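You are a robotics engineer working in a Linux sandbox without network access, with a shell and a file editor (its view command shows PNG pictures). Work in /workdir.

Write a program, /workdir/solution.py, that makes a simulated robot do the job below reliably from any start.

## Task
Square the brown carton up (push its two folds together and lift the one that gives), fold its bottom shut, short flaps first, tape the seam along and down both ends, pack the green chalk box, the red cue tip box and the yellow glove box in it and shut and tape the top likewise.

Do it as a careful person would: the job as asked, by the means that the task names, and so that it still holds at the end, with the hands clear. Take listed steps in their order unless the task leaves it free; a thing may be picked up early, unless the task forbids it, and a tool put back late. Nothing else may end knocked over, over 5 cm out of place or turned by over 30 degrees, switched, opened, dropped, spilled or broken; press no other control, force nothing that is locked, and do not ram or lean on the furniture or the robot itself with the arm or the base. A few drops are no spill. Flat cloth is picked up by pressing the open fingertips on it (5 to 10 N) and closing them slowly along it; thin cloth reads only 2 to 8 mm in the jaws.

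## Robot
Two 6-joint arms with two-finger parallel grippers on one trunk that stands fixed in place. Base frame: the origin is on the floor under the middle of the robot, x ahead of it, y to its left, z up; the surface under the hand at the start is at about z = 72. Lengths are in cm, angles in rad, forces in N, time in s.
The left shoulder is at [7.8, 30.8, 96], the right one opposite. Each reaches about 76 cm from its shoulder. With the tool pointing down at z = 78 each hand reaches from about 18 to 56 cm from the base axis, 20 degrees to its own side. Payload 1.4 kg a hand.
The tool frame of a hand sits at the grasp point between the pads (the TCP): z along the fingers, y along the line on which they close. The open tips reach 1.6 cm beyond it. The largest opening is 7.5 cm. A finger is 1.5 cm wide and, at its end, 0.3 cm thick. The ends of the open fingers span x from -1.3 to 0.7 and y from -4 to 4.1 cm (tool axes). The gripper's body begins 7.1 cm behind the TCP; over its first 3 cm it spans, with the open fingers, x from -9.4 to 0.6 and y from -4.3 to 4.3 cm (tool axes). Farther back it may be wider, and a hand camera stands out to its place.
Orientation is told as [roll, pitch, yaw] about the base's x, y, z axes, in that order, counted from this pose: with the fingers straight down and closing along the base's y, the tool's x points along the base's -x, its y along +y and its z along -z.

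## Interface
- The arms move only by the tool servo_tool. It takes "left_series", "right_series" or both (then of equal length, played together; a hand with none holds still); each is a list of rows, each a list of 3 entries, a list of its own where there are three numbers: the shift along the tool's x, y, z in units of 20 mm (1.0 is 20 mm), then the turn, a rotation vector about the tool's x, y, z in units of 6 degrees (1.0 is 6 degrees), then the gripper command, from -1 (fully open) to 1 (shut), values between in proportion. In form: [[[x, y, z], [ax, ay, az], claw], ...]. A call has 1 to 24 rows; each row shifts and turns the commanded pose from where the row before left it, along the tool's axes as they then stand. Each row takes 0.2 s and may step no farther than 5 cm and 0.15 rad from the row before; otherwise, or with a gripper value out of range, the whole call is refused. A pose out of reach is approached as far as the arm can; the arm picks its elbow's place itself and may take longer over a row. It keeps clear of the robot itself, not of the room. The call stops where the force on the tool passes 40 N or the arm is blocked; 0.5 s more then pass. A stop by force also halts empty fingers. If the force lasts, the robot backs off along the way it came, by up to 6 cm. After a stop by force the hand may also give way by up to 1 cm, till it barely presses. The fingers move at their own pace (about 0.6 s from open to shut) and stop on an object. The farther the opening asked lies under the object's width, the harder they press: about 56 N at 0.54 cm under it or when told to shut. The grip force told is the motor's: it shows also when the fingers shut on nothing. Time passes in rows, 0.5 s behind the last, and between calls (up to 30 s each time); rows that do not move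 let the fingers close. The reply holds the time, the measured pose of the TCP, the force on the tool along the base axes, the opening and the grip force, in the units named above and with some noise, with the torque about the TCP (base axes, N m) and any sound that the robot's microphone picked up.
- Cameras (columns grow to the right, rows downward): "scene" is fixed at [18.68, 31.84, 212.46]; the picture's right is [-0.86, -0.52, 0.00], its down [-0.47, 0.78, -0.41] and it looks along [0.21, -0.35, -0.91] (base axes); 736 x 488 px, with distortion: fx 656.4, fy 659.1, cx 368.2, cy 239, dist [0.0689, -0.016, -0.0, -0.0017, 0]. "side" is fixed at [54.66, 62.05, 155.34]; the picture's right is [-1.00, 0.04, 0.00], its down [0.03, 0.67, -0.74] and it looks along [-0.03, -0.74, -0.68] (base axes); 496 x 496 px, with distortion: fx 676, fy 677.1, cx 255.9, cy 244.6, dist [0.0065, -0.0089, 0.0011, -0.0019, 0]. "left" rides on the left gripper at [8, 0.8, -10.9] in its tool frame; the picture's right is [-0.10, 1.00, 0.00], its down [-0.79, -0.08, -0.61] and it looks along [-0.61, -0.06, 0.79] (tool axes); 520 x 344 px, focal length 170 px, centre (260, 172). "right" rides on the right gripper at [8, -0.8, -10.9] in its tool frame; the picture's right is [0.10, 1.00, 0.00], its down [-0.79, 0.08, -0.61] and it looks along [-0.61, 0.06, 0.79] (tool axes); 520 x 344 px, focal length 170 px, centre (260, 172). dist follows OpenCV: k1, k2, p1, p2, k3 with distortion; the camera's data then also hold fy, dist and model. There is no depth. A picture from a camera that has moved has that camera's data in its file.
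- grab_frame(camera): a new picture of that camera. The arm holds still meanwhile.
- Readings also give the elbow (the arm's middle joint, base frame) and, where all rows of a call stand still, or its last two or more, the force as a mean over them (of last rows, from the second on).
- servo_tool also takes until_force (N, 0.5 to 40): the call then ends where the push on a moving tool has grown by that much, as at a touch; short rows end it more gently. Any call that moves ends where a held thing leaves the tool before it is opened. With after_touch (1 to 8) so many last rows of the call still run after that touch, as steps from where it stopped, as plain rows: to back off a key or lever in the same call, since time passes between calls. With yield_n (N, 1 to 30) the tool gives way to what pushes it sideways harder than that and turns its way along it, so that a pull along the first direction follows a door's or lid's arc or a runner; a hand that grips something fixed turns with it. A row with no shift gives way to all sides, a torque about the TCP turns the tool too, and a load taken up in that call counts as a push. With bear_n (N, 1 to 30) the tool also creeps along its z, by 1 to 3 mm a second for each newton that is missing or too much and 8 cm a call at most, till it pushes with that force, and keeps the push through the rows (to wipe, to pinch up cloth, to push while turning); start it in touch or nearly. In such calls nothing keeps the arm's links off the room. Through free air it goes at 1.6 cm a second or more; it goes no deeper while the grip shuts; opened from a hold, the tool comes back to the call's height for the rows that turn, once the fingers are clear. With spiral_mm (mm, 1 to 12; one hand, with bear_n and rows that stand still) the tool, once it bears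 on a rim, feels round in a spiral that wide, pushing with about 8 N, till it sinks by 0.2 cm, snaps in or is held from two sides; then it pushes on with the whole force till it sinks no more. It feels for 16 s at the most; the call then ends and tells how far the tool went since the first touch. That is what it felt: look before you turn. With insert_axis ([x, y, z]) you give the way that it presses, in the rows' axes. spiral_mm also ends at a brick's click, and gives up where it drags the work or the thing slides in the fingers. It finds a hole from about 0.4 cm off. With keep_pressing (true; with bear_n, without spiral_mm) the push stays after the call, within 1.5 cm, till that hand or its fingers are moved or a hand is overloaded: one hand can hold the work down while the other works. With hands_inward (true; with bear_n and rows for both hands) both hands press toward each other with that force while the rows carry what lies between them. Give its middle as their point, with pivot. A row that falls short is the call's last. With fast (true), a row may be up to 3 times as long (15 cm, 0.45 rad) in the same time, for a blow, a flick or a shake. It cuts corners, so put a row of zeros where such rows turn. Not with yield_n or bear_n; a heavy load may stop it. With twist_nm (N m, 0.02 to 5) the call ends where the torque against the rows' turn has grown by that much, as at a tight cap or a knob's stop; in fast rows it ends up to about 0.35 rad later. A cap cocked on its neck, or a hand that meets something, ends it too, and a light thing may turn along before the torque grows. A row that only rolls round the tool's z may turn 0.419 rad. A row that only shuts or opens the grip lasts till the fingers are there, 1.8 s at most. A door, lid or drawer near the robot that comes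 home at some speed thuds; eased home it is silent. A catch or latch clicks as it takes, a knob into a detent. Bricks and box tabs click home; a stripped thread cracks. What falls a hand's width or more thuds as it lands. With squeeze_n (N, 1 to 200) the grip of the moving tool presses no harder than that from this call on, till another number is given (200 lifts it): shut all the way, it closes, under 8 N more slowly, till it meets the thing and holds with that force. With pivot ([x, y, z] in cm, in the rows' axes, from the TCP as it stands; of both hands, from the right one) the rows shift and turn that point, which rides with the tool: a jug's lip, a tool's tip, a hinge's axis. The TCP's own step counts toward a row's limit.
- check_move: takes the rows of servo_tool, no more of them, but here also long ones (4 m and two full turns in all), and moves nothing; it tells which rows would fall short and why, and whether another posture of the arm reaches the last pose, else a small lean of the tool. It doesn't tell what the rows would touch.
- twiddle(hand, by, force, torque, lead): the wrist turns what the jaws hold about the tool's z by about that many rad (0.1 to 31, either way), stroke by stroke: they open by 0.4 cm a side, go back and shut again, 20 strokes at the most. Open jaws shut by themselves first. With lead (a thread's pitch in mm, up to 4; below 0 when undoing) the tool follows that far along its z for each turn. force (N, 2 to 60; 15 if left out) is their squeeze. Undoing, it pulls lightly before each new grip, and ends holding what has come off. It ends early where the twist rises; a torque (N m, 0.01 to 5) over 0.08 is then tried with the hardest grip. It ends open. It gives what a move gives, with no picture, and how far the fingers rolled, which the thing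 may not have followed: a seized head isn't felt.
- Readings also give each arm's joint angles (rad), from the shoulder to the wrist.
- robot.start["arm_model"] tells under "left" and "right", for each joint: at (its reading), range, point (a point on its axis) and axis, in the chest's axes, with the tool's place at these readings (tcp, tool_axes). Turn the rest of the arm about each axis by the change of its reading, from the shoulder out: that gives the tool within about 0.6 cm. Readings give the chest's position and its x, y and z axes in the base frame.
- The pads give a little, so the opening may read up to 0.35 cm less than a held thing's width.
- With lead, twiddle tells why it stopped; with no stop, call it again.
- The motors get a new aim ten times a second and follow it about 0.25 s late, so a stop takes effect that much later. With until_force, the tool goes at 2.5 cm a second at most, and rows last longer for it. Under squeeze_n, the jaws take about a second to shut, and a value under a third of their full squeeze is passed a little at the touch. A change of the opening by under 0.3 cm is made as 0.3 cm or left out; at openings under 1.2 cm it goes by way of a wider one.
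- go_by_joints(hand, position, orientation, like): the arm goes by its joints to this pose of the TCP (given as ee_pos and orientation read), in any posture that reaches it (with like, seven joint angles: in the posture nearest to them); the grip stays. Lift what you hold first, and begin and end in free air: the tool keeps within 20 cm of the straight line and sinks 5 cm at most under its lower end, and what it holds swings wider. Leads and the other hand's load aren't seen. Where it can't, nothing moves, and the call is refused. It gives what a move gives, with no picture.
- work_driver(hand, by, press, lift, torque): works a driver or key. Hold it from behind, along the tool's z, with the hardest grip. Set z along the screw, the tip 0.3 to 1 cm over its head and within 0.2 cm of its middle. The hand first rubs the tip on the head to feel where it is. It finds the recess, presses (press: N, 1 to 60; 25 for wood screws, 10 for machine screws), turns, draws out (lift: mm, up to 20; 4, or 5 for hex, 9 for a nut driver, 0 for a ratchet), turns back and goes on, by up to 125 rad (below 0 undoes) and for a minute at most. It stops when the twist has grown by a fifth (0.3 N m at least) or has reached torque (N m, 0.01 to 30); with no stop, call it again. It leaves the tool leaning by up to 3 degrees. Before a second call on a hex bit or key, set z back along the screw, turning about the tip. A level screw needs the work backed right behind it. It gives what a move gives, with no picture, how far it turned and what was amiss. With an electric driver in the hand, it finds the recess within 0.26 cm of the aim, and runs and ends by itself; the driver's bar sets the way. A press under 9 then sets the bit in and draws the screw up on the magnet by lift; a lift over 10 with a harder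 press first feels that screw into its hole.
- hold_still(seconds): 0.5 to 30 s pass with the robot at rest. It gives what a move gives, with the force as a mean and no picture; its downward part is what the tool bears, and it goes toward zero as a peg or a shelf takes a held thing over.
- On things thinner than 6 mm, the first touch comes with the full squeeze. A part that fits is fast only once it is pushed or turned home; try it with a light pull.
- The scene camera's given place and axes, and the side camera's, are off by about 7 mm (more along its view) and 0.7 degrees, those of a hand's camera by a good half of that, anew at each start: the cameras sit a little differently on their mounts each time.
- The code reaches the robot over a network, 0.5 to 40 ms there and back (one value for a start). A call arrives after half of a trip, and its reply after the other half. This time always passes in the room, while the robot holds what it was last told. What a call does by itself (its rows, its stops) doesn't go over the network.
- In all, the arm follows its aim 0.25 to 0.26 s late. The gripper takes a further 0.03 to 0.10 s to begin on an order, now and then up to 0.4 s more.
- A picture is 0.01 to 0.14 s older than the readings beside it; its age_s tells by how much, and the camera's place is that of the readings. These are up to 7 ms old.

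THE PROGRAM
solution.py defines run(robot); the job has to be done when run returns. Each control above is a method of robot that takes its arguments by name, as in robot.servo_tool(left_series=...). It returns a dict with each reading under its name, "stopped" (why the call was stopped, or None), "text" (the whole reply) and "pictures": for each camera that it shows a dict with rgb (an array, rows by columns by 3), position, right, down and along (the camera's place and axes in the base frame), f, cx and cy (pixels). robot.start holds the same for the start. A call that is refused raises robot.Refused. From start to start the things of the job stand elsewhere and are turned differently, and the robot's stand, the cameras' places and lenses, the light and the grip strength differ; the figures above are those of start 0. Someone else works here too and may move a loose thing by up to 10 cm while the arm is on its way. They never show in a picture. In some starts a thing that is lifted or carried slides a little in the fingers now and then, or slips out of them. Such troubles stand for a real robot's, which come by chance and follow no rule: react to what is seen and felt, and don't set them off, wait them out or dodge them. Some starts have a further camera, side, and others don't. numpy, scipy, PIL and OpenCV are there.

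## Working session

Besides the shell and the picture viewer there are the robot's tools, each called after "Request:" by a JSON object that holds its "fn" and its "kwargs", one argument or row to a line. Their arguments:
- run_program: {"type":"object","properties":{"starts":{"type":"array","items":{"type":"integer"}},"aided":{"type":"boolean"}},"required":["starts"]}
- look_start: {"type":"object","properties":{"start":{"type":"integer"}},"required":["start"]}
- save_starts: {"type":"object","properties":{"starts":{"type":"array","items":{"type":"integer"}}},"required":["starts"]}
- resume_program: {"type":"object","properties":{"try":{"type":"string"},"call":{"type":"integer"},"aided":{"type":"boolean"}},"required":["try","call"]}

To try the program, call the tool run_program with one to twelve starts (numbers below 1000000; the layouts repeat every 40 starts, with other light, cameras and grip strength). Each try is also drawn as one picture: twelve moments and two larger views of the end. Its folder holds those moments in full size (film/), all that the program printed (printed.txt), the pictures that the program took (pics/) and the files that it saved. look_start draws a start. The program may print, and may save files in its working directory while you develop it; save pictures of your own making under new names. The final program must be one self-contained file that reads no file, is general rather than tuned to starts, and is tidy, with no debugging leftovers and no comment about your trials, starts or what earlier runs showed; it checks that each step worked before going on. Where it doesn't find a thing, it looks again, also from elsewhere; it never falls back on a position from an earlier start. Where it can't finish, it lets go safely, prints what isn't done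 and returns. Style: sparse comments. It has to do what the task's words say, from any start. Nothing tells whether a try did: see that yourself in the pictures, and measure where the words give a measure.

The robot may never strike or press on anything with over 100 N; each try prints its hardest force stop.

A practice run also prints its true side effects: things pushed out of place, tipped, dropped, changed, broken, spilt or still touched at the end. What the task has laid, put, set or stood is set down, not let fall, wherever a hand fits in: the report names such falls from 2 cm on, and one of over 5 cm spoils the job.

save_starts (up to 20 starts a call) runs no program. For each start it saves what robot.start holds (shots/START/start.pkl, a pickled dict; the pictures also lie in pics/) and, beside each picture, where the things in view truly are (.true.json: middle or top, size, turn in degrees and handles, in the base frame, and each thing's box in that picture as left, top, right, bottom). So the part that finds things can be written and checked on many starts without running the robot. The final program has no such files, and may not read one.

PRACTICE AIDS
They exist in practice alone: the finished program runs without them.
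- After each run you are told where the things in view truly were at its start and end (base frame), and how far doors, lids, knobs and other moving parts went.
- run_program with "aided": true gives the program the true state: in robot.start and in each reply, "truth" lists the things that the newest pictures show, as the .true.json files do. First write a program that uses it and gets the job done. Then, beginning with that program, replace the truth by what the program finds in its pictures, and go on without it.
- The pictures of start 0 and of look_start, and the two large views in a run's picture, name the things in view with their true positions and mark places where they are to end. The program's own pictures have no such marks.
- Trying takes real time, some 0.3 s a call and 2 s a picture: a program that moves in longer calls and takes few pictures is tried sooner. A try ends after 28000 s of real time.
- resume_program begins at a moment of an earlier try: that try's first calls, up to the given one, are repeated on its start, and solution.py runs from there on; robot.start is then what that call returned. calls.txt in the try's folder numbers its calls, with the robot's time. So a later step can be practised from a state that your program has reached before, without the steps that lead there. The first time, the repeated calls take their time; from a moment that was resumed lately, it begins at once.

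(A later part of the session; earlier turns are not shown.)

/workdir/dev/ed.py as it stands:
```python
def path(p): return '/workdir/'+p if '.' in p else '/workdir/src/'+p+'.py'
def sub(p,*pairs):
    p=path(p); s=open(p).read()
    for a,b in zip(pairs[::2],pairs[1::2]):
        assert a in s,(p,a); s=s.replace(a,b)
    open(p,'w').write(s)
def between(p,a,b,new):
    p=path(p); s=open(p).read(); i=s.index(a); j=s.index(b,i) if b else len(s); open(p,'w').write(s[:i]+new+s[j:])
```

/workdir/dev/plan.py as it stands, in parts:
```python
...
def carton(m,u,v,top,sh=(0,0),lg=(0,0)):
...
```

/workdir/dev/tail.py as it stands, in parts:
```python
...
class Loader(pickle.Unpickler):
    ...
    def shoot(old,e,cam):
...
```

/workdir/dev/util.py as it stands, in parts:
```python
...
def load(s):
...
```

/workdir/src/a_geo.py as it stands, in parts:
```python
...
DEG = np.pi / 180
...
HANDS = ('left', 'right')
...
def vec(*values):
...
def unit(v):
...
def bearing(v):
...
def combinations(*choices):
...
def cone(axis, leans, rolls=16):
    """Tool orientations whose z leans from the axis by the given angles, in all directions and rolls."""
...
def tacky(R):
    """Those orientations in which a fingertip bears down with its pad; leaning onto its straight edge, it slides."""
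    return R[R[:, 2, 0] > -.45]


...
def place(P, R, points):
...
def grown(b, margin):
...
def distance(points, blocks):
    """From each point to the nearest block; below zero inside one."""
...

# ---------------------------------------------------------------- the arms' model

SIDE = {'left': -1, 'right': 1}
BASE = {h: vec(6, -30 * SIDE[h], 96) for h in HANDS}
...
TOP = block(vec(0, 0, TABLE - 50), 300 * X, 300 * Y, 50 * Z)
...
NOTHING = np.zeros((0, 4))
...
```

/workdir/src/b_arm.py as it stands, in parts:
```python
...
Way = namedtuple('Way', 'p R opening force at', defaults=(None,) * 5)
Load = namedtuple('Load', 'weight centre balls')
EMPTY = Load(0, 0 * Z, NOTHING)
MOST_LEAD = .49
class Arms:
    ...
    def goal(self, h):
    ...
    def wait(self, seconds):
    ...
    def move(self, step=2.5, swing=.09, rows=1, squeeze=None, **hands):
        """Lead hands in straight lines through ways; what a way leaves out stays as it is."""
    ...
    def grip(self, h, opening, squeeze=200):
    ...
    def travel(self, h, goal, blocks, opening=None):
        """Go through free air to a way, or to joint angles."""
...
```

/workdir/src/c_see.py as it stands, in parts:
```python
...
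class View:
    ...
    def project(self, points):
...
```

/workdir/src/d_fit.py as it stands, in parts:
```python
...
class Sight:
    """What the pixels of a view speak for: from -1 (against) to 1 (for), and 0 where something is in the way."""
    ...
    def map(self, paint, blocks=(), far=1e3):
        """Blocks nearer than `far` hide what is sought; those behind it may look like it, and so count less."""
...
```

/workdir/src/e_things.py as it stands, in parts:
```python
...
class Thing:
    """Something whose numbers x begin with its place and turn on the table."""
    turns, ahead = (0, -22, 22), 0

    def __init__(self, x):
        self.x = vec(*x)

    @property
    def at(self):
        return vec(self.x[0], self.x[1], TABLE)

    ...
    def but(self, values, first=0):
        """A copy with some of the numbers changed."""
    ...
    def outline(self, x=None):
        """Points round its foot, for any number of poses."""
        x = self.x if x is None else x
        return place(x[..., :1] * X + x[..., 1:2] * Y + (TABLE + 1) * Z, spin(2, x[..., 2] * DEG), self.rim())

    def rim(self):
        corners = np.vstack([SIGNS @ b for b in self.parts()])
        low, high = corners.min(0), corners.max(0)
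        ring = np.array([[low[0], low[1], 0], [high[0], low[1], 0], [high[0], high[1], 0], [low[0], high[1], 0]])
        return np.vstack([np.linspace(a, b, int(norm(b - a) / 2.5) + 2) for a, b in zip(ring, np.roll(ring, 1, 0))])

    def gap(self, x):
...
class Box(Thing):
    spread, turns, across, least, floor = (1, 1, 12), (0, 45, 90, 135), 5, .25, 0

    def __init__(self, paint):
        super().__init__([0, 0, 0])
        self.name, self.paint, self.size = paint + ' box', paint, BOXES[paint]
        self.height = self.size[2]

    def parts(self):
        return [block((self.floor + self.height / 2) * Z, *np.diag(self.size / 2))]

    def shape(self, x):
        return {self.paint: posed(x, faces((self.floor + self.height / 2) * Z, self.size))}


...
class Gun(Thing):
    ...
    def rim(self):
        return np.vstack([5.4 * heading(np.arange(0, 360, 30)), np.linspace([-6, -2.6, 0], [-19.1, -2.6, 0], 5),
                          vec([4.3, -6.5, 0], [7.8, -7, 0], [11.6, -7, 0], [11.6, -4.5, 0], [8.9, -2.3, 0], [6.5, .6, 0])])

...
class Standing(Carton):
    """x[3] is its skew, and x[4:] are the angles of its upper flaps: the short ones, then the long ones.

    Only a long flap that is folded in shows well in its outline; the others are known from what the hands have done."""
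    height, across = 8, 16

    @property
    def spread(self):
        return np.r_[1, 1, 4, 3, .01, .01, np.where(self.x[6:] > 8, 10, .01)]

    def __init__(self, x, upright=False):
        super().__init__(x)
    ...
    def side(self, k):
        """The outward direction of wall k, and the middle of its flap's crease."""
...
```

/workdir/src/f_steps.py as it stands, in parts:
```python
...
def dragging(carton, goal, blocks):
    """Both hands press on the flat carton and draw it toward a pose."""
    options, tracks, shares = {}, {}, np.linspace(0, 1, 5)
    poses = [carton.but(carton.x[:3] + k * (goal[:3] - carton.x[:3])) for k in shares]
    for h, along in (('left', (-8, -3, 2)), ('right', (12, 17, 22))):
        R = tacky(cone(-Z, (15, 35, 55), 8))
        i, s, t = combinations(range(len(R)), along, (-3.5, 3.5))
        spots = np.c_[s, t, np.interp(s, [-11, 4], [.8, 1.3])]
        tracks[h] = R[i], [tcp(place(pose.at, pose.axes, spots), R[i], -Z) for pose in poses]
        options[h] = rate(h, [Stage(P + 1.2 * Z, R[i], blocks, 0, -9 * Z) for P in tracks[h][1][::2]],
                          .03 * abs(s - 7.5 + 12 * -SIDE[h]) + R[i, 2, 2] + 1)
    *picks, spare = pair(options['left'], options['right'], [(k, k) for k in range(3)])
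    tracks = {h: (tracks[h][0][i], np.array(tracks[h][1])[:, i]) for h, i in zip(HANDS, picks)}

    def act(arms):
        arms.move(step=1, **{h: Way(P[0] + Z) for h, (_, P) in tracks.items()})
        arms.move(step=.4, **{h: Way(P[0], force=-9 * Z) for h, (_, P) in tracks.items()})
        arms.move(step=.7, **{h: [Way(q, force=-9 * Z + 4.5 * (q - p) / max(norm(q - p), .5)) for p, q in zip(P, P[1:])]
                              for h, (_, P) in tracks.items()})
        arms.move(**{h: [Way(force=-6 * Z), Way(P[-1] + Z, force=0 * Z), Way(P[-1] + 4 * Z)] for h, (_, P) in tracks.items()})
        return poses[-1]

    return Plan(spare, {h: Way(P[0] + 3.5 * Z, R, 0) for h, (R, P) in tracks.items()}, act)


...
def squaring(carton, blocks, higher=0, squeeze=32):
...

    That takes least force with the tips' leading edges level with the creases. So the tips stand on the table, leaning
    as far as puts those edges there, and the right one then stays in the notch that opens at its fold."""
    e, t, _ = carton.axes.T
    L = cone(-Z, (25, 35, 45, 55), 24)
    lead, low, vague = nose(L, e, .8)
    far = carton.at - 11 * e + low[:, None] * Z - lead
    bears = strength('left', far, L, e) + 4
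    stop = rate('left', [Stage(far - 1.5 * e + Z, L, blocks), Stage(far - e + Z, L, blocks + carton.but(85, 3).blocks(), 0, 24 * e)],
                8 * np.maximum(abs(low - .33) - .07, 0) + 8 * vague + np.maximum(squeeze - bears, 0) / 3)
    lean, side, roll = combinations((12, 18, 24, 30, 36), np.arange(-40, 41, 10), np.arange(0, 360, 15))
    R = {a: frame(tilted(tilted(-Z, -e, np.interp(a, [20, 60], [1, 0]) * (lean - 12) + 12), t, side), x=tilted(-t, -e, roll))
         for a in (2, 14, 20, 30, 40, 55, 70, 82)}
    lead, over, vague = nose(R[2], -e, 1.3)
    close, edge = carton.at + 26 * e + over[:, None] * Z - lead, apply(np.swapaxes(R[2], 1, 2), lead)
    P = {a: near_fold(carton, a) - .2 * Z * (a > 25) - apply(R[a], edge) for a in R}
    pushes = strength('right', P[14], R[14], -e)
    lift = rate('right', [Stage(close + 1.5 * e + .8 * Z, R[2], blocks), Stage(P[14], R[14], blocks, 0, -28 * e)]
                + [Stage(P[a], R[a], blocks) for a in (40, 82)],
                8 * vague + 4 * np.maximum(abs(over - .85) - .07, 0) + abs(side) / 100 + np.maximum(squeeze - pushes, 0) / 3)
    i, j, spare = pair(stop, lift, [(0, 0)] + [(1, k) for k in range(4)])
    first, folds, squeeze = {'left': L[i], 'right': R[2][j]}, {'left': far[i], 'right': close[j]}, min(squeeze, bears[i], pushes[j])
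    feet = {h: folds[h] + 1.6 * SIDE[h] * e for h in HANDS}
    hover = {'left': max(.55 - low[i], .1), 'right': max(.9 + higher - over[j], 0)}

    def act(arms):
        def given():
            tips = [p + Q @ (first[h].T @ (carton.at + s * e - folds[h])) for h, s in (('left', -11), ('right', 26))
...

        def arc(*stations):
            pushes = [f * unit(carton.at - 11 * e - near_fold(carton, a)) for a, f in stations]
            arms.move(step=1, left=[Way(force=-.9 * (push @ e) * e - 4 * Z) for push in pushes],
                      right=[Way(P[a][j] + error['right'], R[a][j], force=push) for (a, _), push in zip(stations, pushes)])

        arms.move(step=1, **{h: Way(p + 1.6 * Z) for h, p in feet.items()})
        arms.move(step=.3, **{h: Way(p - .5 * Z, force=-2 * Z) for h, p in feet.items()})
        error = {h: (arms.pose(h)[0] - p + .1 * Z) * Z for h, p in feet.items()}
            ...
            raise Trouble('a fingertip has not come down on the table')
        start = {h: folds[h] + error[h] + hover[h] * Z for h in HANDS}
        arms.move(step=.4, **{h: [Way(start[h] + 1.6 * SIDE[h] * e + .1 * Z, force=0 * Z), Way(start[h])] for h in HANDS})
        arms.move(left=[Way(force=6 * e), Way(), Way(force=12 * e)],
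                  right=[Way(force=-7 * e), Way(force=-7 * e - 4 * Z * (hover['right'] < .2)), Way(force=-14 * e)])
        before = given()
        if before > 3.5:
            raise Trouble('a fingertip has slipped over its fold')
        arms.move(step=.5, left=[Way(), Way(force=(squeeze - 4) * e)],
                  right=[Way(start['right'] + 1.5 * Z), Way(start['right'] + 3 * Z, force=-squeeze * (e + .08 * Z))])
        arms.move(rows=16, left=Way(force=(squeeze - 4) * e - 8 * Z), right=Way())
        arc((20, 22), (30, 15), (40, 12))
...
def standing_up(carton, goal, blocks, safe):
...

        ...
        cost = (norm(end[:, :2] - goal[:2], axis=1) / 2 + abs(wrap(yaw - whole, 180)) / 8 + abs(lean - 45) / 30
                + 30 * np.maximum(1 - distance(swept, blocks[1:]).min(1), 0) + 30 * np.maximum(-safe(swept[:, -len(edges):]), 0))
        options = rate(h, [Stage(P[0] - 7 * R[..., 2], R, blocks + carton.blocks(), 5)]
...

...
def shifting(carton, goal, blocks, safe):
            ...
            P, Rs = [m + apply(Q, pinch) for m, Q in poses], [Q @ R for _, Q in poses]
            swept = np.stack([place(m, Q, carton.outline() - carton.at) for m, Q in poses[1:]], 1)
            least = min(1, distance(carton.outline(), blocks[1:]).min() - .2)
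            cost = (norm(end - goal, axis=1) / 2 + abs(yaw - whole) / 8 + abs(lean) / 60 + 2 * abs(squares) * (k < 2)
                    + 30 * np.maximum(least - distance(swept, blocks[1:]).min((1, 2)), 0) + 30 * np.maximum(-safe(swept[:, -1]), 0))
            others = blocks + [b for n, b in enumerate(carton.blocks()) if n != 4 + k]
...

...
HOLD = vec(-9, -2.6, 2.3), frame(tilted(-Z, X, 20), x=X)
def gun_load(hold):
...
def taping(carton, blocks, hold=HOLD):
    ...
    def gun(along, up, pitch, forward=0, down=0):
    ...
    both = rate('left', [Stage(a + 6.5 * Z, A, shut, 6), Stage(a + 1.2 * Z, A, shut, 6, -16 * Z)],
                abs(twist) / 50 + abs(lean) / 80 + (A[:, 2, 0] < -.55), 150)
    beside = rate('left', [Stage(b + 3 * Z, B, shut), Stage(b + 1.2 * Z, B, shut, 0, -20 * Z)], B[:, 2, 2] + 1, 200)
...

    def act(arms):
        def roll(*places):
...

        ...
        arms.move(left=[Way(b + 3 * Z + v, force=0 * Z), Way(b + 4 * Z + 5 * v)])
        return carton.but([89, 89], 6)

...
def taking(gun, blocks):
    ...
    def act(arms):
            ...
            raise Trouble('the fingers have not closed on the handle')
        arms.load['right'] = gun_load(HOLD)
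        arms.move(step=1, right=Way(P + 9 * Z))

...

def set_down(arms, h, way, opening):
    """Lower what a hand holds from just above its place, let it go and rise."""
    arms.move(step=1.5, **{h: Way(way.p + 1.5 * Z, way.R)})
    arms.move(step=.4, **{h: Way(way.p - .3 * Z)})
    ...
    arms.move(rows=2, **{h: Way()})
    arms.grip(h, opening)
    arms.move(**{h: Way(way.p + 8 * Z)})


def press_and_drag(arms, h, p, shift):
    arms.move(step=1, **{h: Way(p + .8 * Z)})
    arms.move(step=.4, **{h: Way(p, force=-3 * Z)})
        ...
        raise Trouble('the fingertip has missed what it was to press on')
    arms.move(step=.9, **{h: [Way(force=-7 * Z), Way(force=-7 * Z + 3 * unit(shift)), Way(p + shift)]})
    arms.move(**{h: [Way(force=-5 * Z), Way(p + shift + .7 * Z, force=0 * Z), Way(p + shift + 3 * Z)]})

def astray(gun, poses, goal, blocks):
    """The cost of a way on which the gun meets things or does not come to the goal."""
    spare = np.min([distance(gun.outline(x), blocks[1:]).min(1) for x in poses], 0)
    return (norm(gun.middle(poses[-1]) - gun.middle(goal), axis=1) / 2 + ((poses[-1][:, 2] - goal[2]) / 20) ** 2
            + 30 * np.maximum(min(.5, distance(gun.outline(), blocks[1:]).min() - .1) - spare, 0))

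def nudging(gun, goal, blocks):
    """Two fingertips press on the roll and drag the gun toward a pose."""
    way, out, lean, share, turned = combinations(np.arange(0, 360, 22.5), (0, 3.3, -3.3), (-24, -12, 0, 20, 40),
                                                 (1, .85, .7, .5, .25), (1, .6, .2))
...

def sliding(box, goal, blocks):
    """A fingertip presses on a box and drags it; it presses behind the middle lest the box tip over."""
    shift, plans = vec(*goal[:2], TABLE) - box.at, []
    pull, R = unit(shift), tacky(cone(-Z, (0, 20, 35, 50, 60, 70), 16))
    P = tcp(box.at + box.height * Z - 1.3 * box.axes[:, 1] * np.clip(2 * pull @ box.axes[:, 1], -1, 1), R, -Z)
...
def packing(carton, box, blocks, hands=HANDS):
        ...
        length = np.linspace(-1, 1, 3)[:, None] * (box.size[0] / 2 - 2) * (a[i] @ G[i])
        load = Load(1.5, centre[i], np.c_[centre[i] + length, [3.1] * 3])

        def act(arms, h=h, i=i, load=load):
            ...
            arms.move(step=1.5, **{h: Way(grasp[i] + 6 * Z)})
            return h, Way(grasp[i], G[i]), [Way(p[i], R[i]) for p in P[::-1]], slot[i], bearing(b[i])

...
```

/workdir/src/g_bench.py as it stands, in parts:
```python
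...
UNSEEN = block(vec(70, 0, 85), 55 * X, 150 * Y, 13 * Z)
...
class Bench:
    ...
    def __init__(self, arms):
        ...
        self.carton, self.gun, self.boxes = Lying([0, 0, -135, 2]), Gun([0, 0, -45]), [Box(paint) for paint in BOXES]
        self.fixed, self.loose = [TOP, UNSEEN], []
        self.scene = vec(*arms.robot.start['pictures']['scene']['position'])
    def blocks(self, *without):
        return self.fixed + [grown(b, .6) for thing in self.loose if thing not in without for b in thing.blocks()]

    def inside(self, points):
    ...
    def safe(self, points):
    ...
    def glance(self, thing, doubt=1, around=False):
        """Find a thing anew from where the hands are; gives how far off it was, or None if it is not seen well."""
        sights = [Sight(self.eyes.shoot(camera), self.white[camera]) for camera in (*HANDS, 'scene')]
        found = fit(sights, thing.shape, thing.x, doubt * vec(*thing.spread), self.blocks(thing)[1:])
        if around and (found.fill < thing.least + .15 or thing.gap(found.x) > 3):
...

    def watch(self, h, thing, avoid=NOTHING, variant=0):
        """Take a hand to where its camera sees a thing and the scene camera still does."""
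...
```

```bash
cd /workdir; cp -r src /tmp/src_093; dev/py - <<'E'
from ed import *
# --- geometry
sub('a_geo','''    """Those orientations in which a fingertip bears down with its pad; leaning onto its straight edge, it slides."""
    return R[R[:, 2, 0] > -.45]''','''    """Those orientations in which a fingertip bears down with its pad; leaning onto one of its edges, it slides."""
    return R[abs(R[:, 2, 0]) < -.62 * R[:, 2, 2]]''',
'''

# ---------------------------------------------------------------- the arms' model''','''

def intrusion(points, blocks, margin=1):
    """How much a set of points reaches into the blocks and a margin round them."""
    return np.maximum(margin - distance(points, blocks), 0).sum(-1)


# ---------------------------------------------------------------- the arms' model''')
sub('b_arm',"""Load = namedtuple('Load', 'weight centre balls')
EMPTY = Load(0, 0 * Z, NOTHING)""","""Load = namedtuple('Load', 'weight centre balls thing origin', defaults=(None, None))
EMPTY = Load(0, 0 * Z, NOTHING)""")
sub('e_things','''"""Points round its foot, for any number of poses."""''','''"""Points that cover its foot, for any number of poses."""''',
"""        ring = np.array([[low[0], low[1], 0], [high[0], low[1], 0], [high[0], high[1], 0], [low[0], high[1], 0]])
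        return np.vstack([np.linspace(a, b, int(norm(b - a) / 2.5) + 2) for a, b in zip(ring, np.roll(ring, 1, 0))])
""","""        xs, ys = (np.linspace(a, b, int((b - a) / 2.5) + 2) for a, b in zip(low[:2], high[:2]))
        return np.vstack([np.transpose(combinations(*grid, [0])) for grid in (
            (xs, ys[[0, -1]]), (xs[[0, -1]], ys[1:-1]), (xs[2:-1:2], ys[2:-1:2]))])

    def meeting(self, poses, blocks, margin=1):
        \"\"\"How much more than now its foot reaches into the blocks, at the worst pose of each way.\"\"\"
        worst = np.max([intrusion(self.outline(x), blocks, margin) for x in poses], 0)
        return np.maximum(worst - intrusion(self.outline(), blocks, margin), 0)

    def toward(self, goals, count):
        return [self.x[:3] + u * (goals[..., :3] - self.x[:3]) for u in np.arange(1, count + 1) / count]
""","turns, ahead = (0, -22, 22), 0","turns, ahead, floor = (0, -22, 22), 0, 0",
"spread, turns, across, least, floor = (1, 1, 12), (0, 45, 90, 135), 5, .25, 0","spread, turns, across, least = (1, 1, 12), (0, 45, 90, 135), 5, .25",
"vec([4.3, -6.5, 0],","vec([0, 0, 0], [4.3, -6.5, 0],",
"np.where(self.x[6:] > 8, 10, .01)]","np.where((self.x[6:] > 8) & (self.x[6:] < 89), 10, .01)]",
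"Only a long flap that is folded in shows well","Only a long flap that is half shut shows well")
# --- steps
sub('f_steps',"""    poses = [carton.but(carton.x[:3] + k * (goal[:3] - carton.x[:3])) for k in shares]
""","""    poses, up = [carton.but(x) for x in [carton.x[:3]] + carton.toward(goal, 4)], 15 * np.sin(carton.x[3] * DEG) * Z
""","options, tracks, shares = {}, {}, np.linspace(0, 1, 5)","options, tracks = {}, {}",
"Way(P[-1] + 4 * Z)] for h","Way(P[-1] + 4 * Z + up)] for h","Way(P[0] + 3.5 * Z, R, 0) for h, (R, P)","Way(P[0] + 3 * Z + up, R, 0) for h, (R, P)",
"8 * np.maximum(abs(low - .33) - .07, 0)","10 * np.maximum(abs(low - .38) - .06, 0)",
"8 * vague + 4 * np.maximum(abs(over - .85) - .07, 0) + abs(side) / 100",
"8 * vague + 4 * np.maximum(abs(over - .85 - higher) - .07, 0) + 8 * np.maximum(over - .92 - higher, 0)\n                + abs(side) / 100",
"""    feet = {h: folds[h] + 1.6 * SIDE[h] * e for h in HANDS}
    hover = {'left': max(.55 - low[i], .1), 'right': max(.9 + higher - over[j], 0)}
""","""    feet, hover = {h: folds[h] + 2.3 * SIDE[h] * e for h in HANDS}, .85 + higher - over[j]
""","far - 1.5 * e + Z, L, blocks)","far - 2 * e + Z, L, blocks)","close + 1.5 * e + .8 * Z","close + 2 * e + .8 * Z",
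"Way(p - .5 * Z, force=-2 * Z) for h","Way(p - .2 * Z, force=-3 * Z) for h",
"""        start = {h: folds[h] + error[h] + hover[h] * Z for h in HANDS}
        arms.move(step=.4, **{h: [Way(start[h] + 1.6 * SIDE[h] * e + .1 * Z, force=0 * Z), Way(start[h])] for h in HANDS})
        arms.move(left=[Way(force=6 * e), Way(), Way(force=12 * e)],
                  right=[Way(force=-7 * e), Way(force=-7 * e - 4 * Z * (hover['right'] < .2)), Way(force=-14 * e)])
""","""        start, down = {h: folds[h] + error[h] for h in HANDS}, -3 * Z * (hover < .15)
        start['right'] += hover * Z * (hover >= .15)
        arms.move(step=.4, left=Way(start['left'], force=e - 4 * Z), right=Way(start['right'], force=down - e))
        arms.move(left=[Way(force=7 * e - 5 * Z), Way(force=13 * e - 5 * Z)], right=[Way(force=down - 7 * e), Way(force=down - 14 * e)])
""","Way(force=(squeeze - 4) * e)],","Way(force=(squeeze - 3) * e - 6 * Z)],",
"arms.move(rows=16, left=Way(force=(squeeze - 4) * e - 8 * Z), right=Way())","arms.wait(2.5)",
"Way(force=-.9 * (push @ e) * e - 4 * Z)","Way(force=-.9 * (push @ e) * e - 5 * Z)",
"+ 30 * np.maximum(1 - distance(swept, blocks[1:]).min(1), 0) + 30","+ 15 * intrusion(swept, blocks[1:]) + 30",
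"""            swept = np.stack([place(m, Q, carton.outline() - carton.at) for m, Q in poses[1:]], 1)
            least = min(1, distance(carton.outline(), blocks[1:]).min() - .2)
""","""            passed = [np.c_[m[:, :2], carton.x[2] + bearing(Q[..., 0])] for m, Q in poses[1:]]
""","+ 30 * np.maximum(least - distance(swept, blocks[1:]).min((1, 2)), 0) + 30 * np.maximum(-safe(swept[:, -1]), 0))",
"+ 15 * carton.meeting(passed, blocks[1:]) + 30 * np.maximum(-safe(carton.outline(passed[-1])), 0))",
"""    spare = np.min([distance(gun.outline(x), blocks[1:]).min(1) for x in poses], 0)
""","","+ 30 * np.maximum(min(.5, distance(gun.outline(), blocks[1:]).min() - .1) - spare, 0))","+ 20 * gun.meeting(poses, blocks[1:], .5))",
"(-24, -12, 0, 20, 40)","(-28, -14, 0, 14, 28)","(A[:, 2, 0] < -.55)","(abs(A[:, 2, 0]) > .55)",
"return carton.but([89, 89], 6)","return carton.but([90, 90], 6)",
"arms.load['right'] = gun_load(HOLD)","arms.load['right'] = gun_load(HOLD)._replace(thing=gun, origin=Way(P, R, 5))",
'''def set_down(arms, h, way, opening):
    """Lower what a hand holds from just above its place, let it go and rise."""
    arms.move(step=1.5, **{h: Way(way.p + 1.5 * Z, way.R)})''','''def set_down(arms, h, blocks):
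    """Put what a hand holds back where it was taken."""
    way = arms.load[h].origin
    arms.travel(h, Way(way.p + 7 * Z, way.R), blocks)
    arms.move(step=1.5, **{h: Way(way.p + 1.5 * Z)})''',"arms.grip(h, opening)\n    arms.move(**{h: Way(way.p + 8 * Z)})","arms.grip(h, way.opening)\n    arms.move(**{h: Way(way.p + 7 * Z)})",
"def press_and_drag(arms, h, p, shift):","def press_and_drag(arms, h, p, shift, force=7):",
"[Way(force=-7 * Z), Way(force=-7 * Z + 3 * unit(shift)), Way(p + shift)]","[Way(force=-force * Z), Way(force=force * (.45 * unit(shift) - Z)), Way(p + shift)]",
"def sliding(box, goal, blocks):","def sliding(box, goal, blocks, force=7):","press_and_drag(arms, h, p, shift)\n            return box","press_and_drag(arms, h, p, shift, force)\n            return box",
"tacky(cone(-Z, (0, 20, 35, 50, 60, 70), 16))","tacky(cone(-Z, (0, 20, 35, 45, 55, 65), 24))",
"load = Load(1.5, centre[i], np.c_[centre[i] + length, [3.1] * 3])","load = Load(1.5, centre[i], np.c_[centre[i] + length, [3.1] * 3], box, Way(grasp[i], G[i], 7.5))",
"return h, Way(grasp[i], G[i]), [Way","return h, [Way")
# --- bench
sub('g_bench',"""        return self.fixed + [grown(b, .6) for thing in self.loose if thing not in without for b in thing.blocks()]
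""","""        without += tuple(load.thing for load in self.arms.load.values())
        return self.fixed + [grown(b, .6) for thing in self.loose if thing not in without and not thing.floor for b in thing.blocks()]
""","        sights = [Sight(self.eyes.shoot(camera), self.white[camera]) for camera in (*HANDS, 'scene')]\n",
"        sights = self.sights = [Sight(self.eyes.shoot(camera), self.white[camera]) for camera in (*HANDS, 'scene')]\n",
"self.fixed, self.loose = [TOP, UNSEEN], []","self.fixed, self.loose, self.sights = [TOP, UNSEEN], [], []",
"    def watch(self, h,",'''    def tape_seen(self):
        """What the last pictures say for tape (up to 1) or against it: at four spots of the seam, and down the two ends."""
        u, v, top = self.carton.side(0)[0], self.carton.side(2)[0], self.carton.at + self.carton.top * Z
        spots = [(top + along * u, Z) for along in (-8.5, -3, 3, 8.5)] + [(top + 11.4 * out - 1.8 * Z, out) for out in (u, -u)]
        votes = [[cv2.remap(sight.map('tape'), np.float32([sight.view.project(spot + np.outer((-1, 0, 1), v))]), None, 1).mean()
                  for sight in self.sights if unit(sight.view.C - spot) @ out > .2] for spot, out in spots]
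        return vec(*(max(filter(None, row), default=0) for row in votes))

    def watch(self, h,''')
E
sed -n '/^def fit/,/^def posed/p' src/d_fit.py | head -38
```

```text
def fit(sights, shape, guess, spread, blocks=(), rounds=22, count=50):
    """The numbers x for which shape(x), convex polygons by paint, best covers that paint in the sights.

    Also gives the balance of the votes inside the outline, and in how many views' worth it is seen."""
    rng, guess, spread = np.random.default_rng(0), vec(*guess), vec(*spread)
    first = shape(guess[None])
    middle, layers = np.mean([polygons[0].mean((0, 1)) for polygons in first.values()], 0), []
    for sight in sights:
        far = norm(middle - sight.view.C)
        if (middle - sight.view.C) @ sight.view.A[:, 2] > .4 * far:
            layers += [(sight.view, paint, sight.map(paint, blocks, far), far / sight.view.f[0]) for paint in first]

    def cover(corners, votes):
        low = np.clip(corners.min((0, 1)) // 16, 0, votes.shape[::-1])
        part = votes[low[1]:max(corners[..., 1].max() // 16 + 2, 0), low[0]:max(corners[..., 0].max() // 16 + 2, 0)]
        mask = np.zeros(part.shape, np.uint8)
        for polygon in np.int32(corners - 16 * low) if part.size else ():
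            cv2.fillConvexPoly(mask, polygon, 1, cv2.LINE_8, 4)
        return part[mask.view(bool)]

    mean, cov = guess, np.diag(spread ** 2)
    for k in range(rounds):
        tries = mean + rng.normal(size=(count * (3 if k < 2 else 1), len(mean))) @ np.linalg.cholesky(cov).T
        drawn, score = shape(tries), -.3 * (((tries - guess) / spread) ** 2).sum(1)
        for view, paint, votes, scale in layers:
            score += [cover(corners, votes).sum() * scale * .2 for corners in np.int32(16 * view.project(drawn[paint]))]
        best = tries[np.argsort(-score)[:count // 5]]
        step, mean = best - mean, best.mean(0)
        cov = .45 * cov + .55 * (.3 * step.T @ step / len(best) + .7 * np.cov(best.T)) + 1e-6 * np.diag(spread ** 2)
    drawn, total, shown, seen = shape(mean[None]), 0, 1e-6, 0
    for view, paint, votes, scale in layers:
        corners = view.project(drawn[paint][0])
        inside = cover(np.int32(16 * corners), votes)
        total, shown = total + np.sign(inside).sum() * scale, shown + np.count_nonzero(inside) * scale
        seen += np.count_nonzero(inside) / max(cv2.contourArea(cv2.convexHull(np.float32(corners.reshape(-1, 2)))), 1)
    return Fit(mean, total / shown, seen / len(first), score.max())
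```

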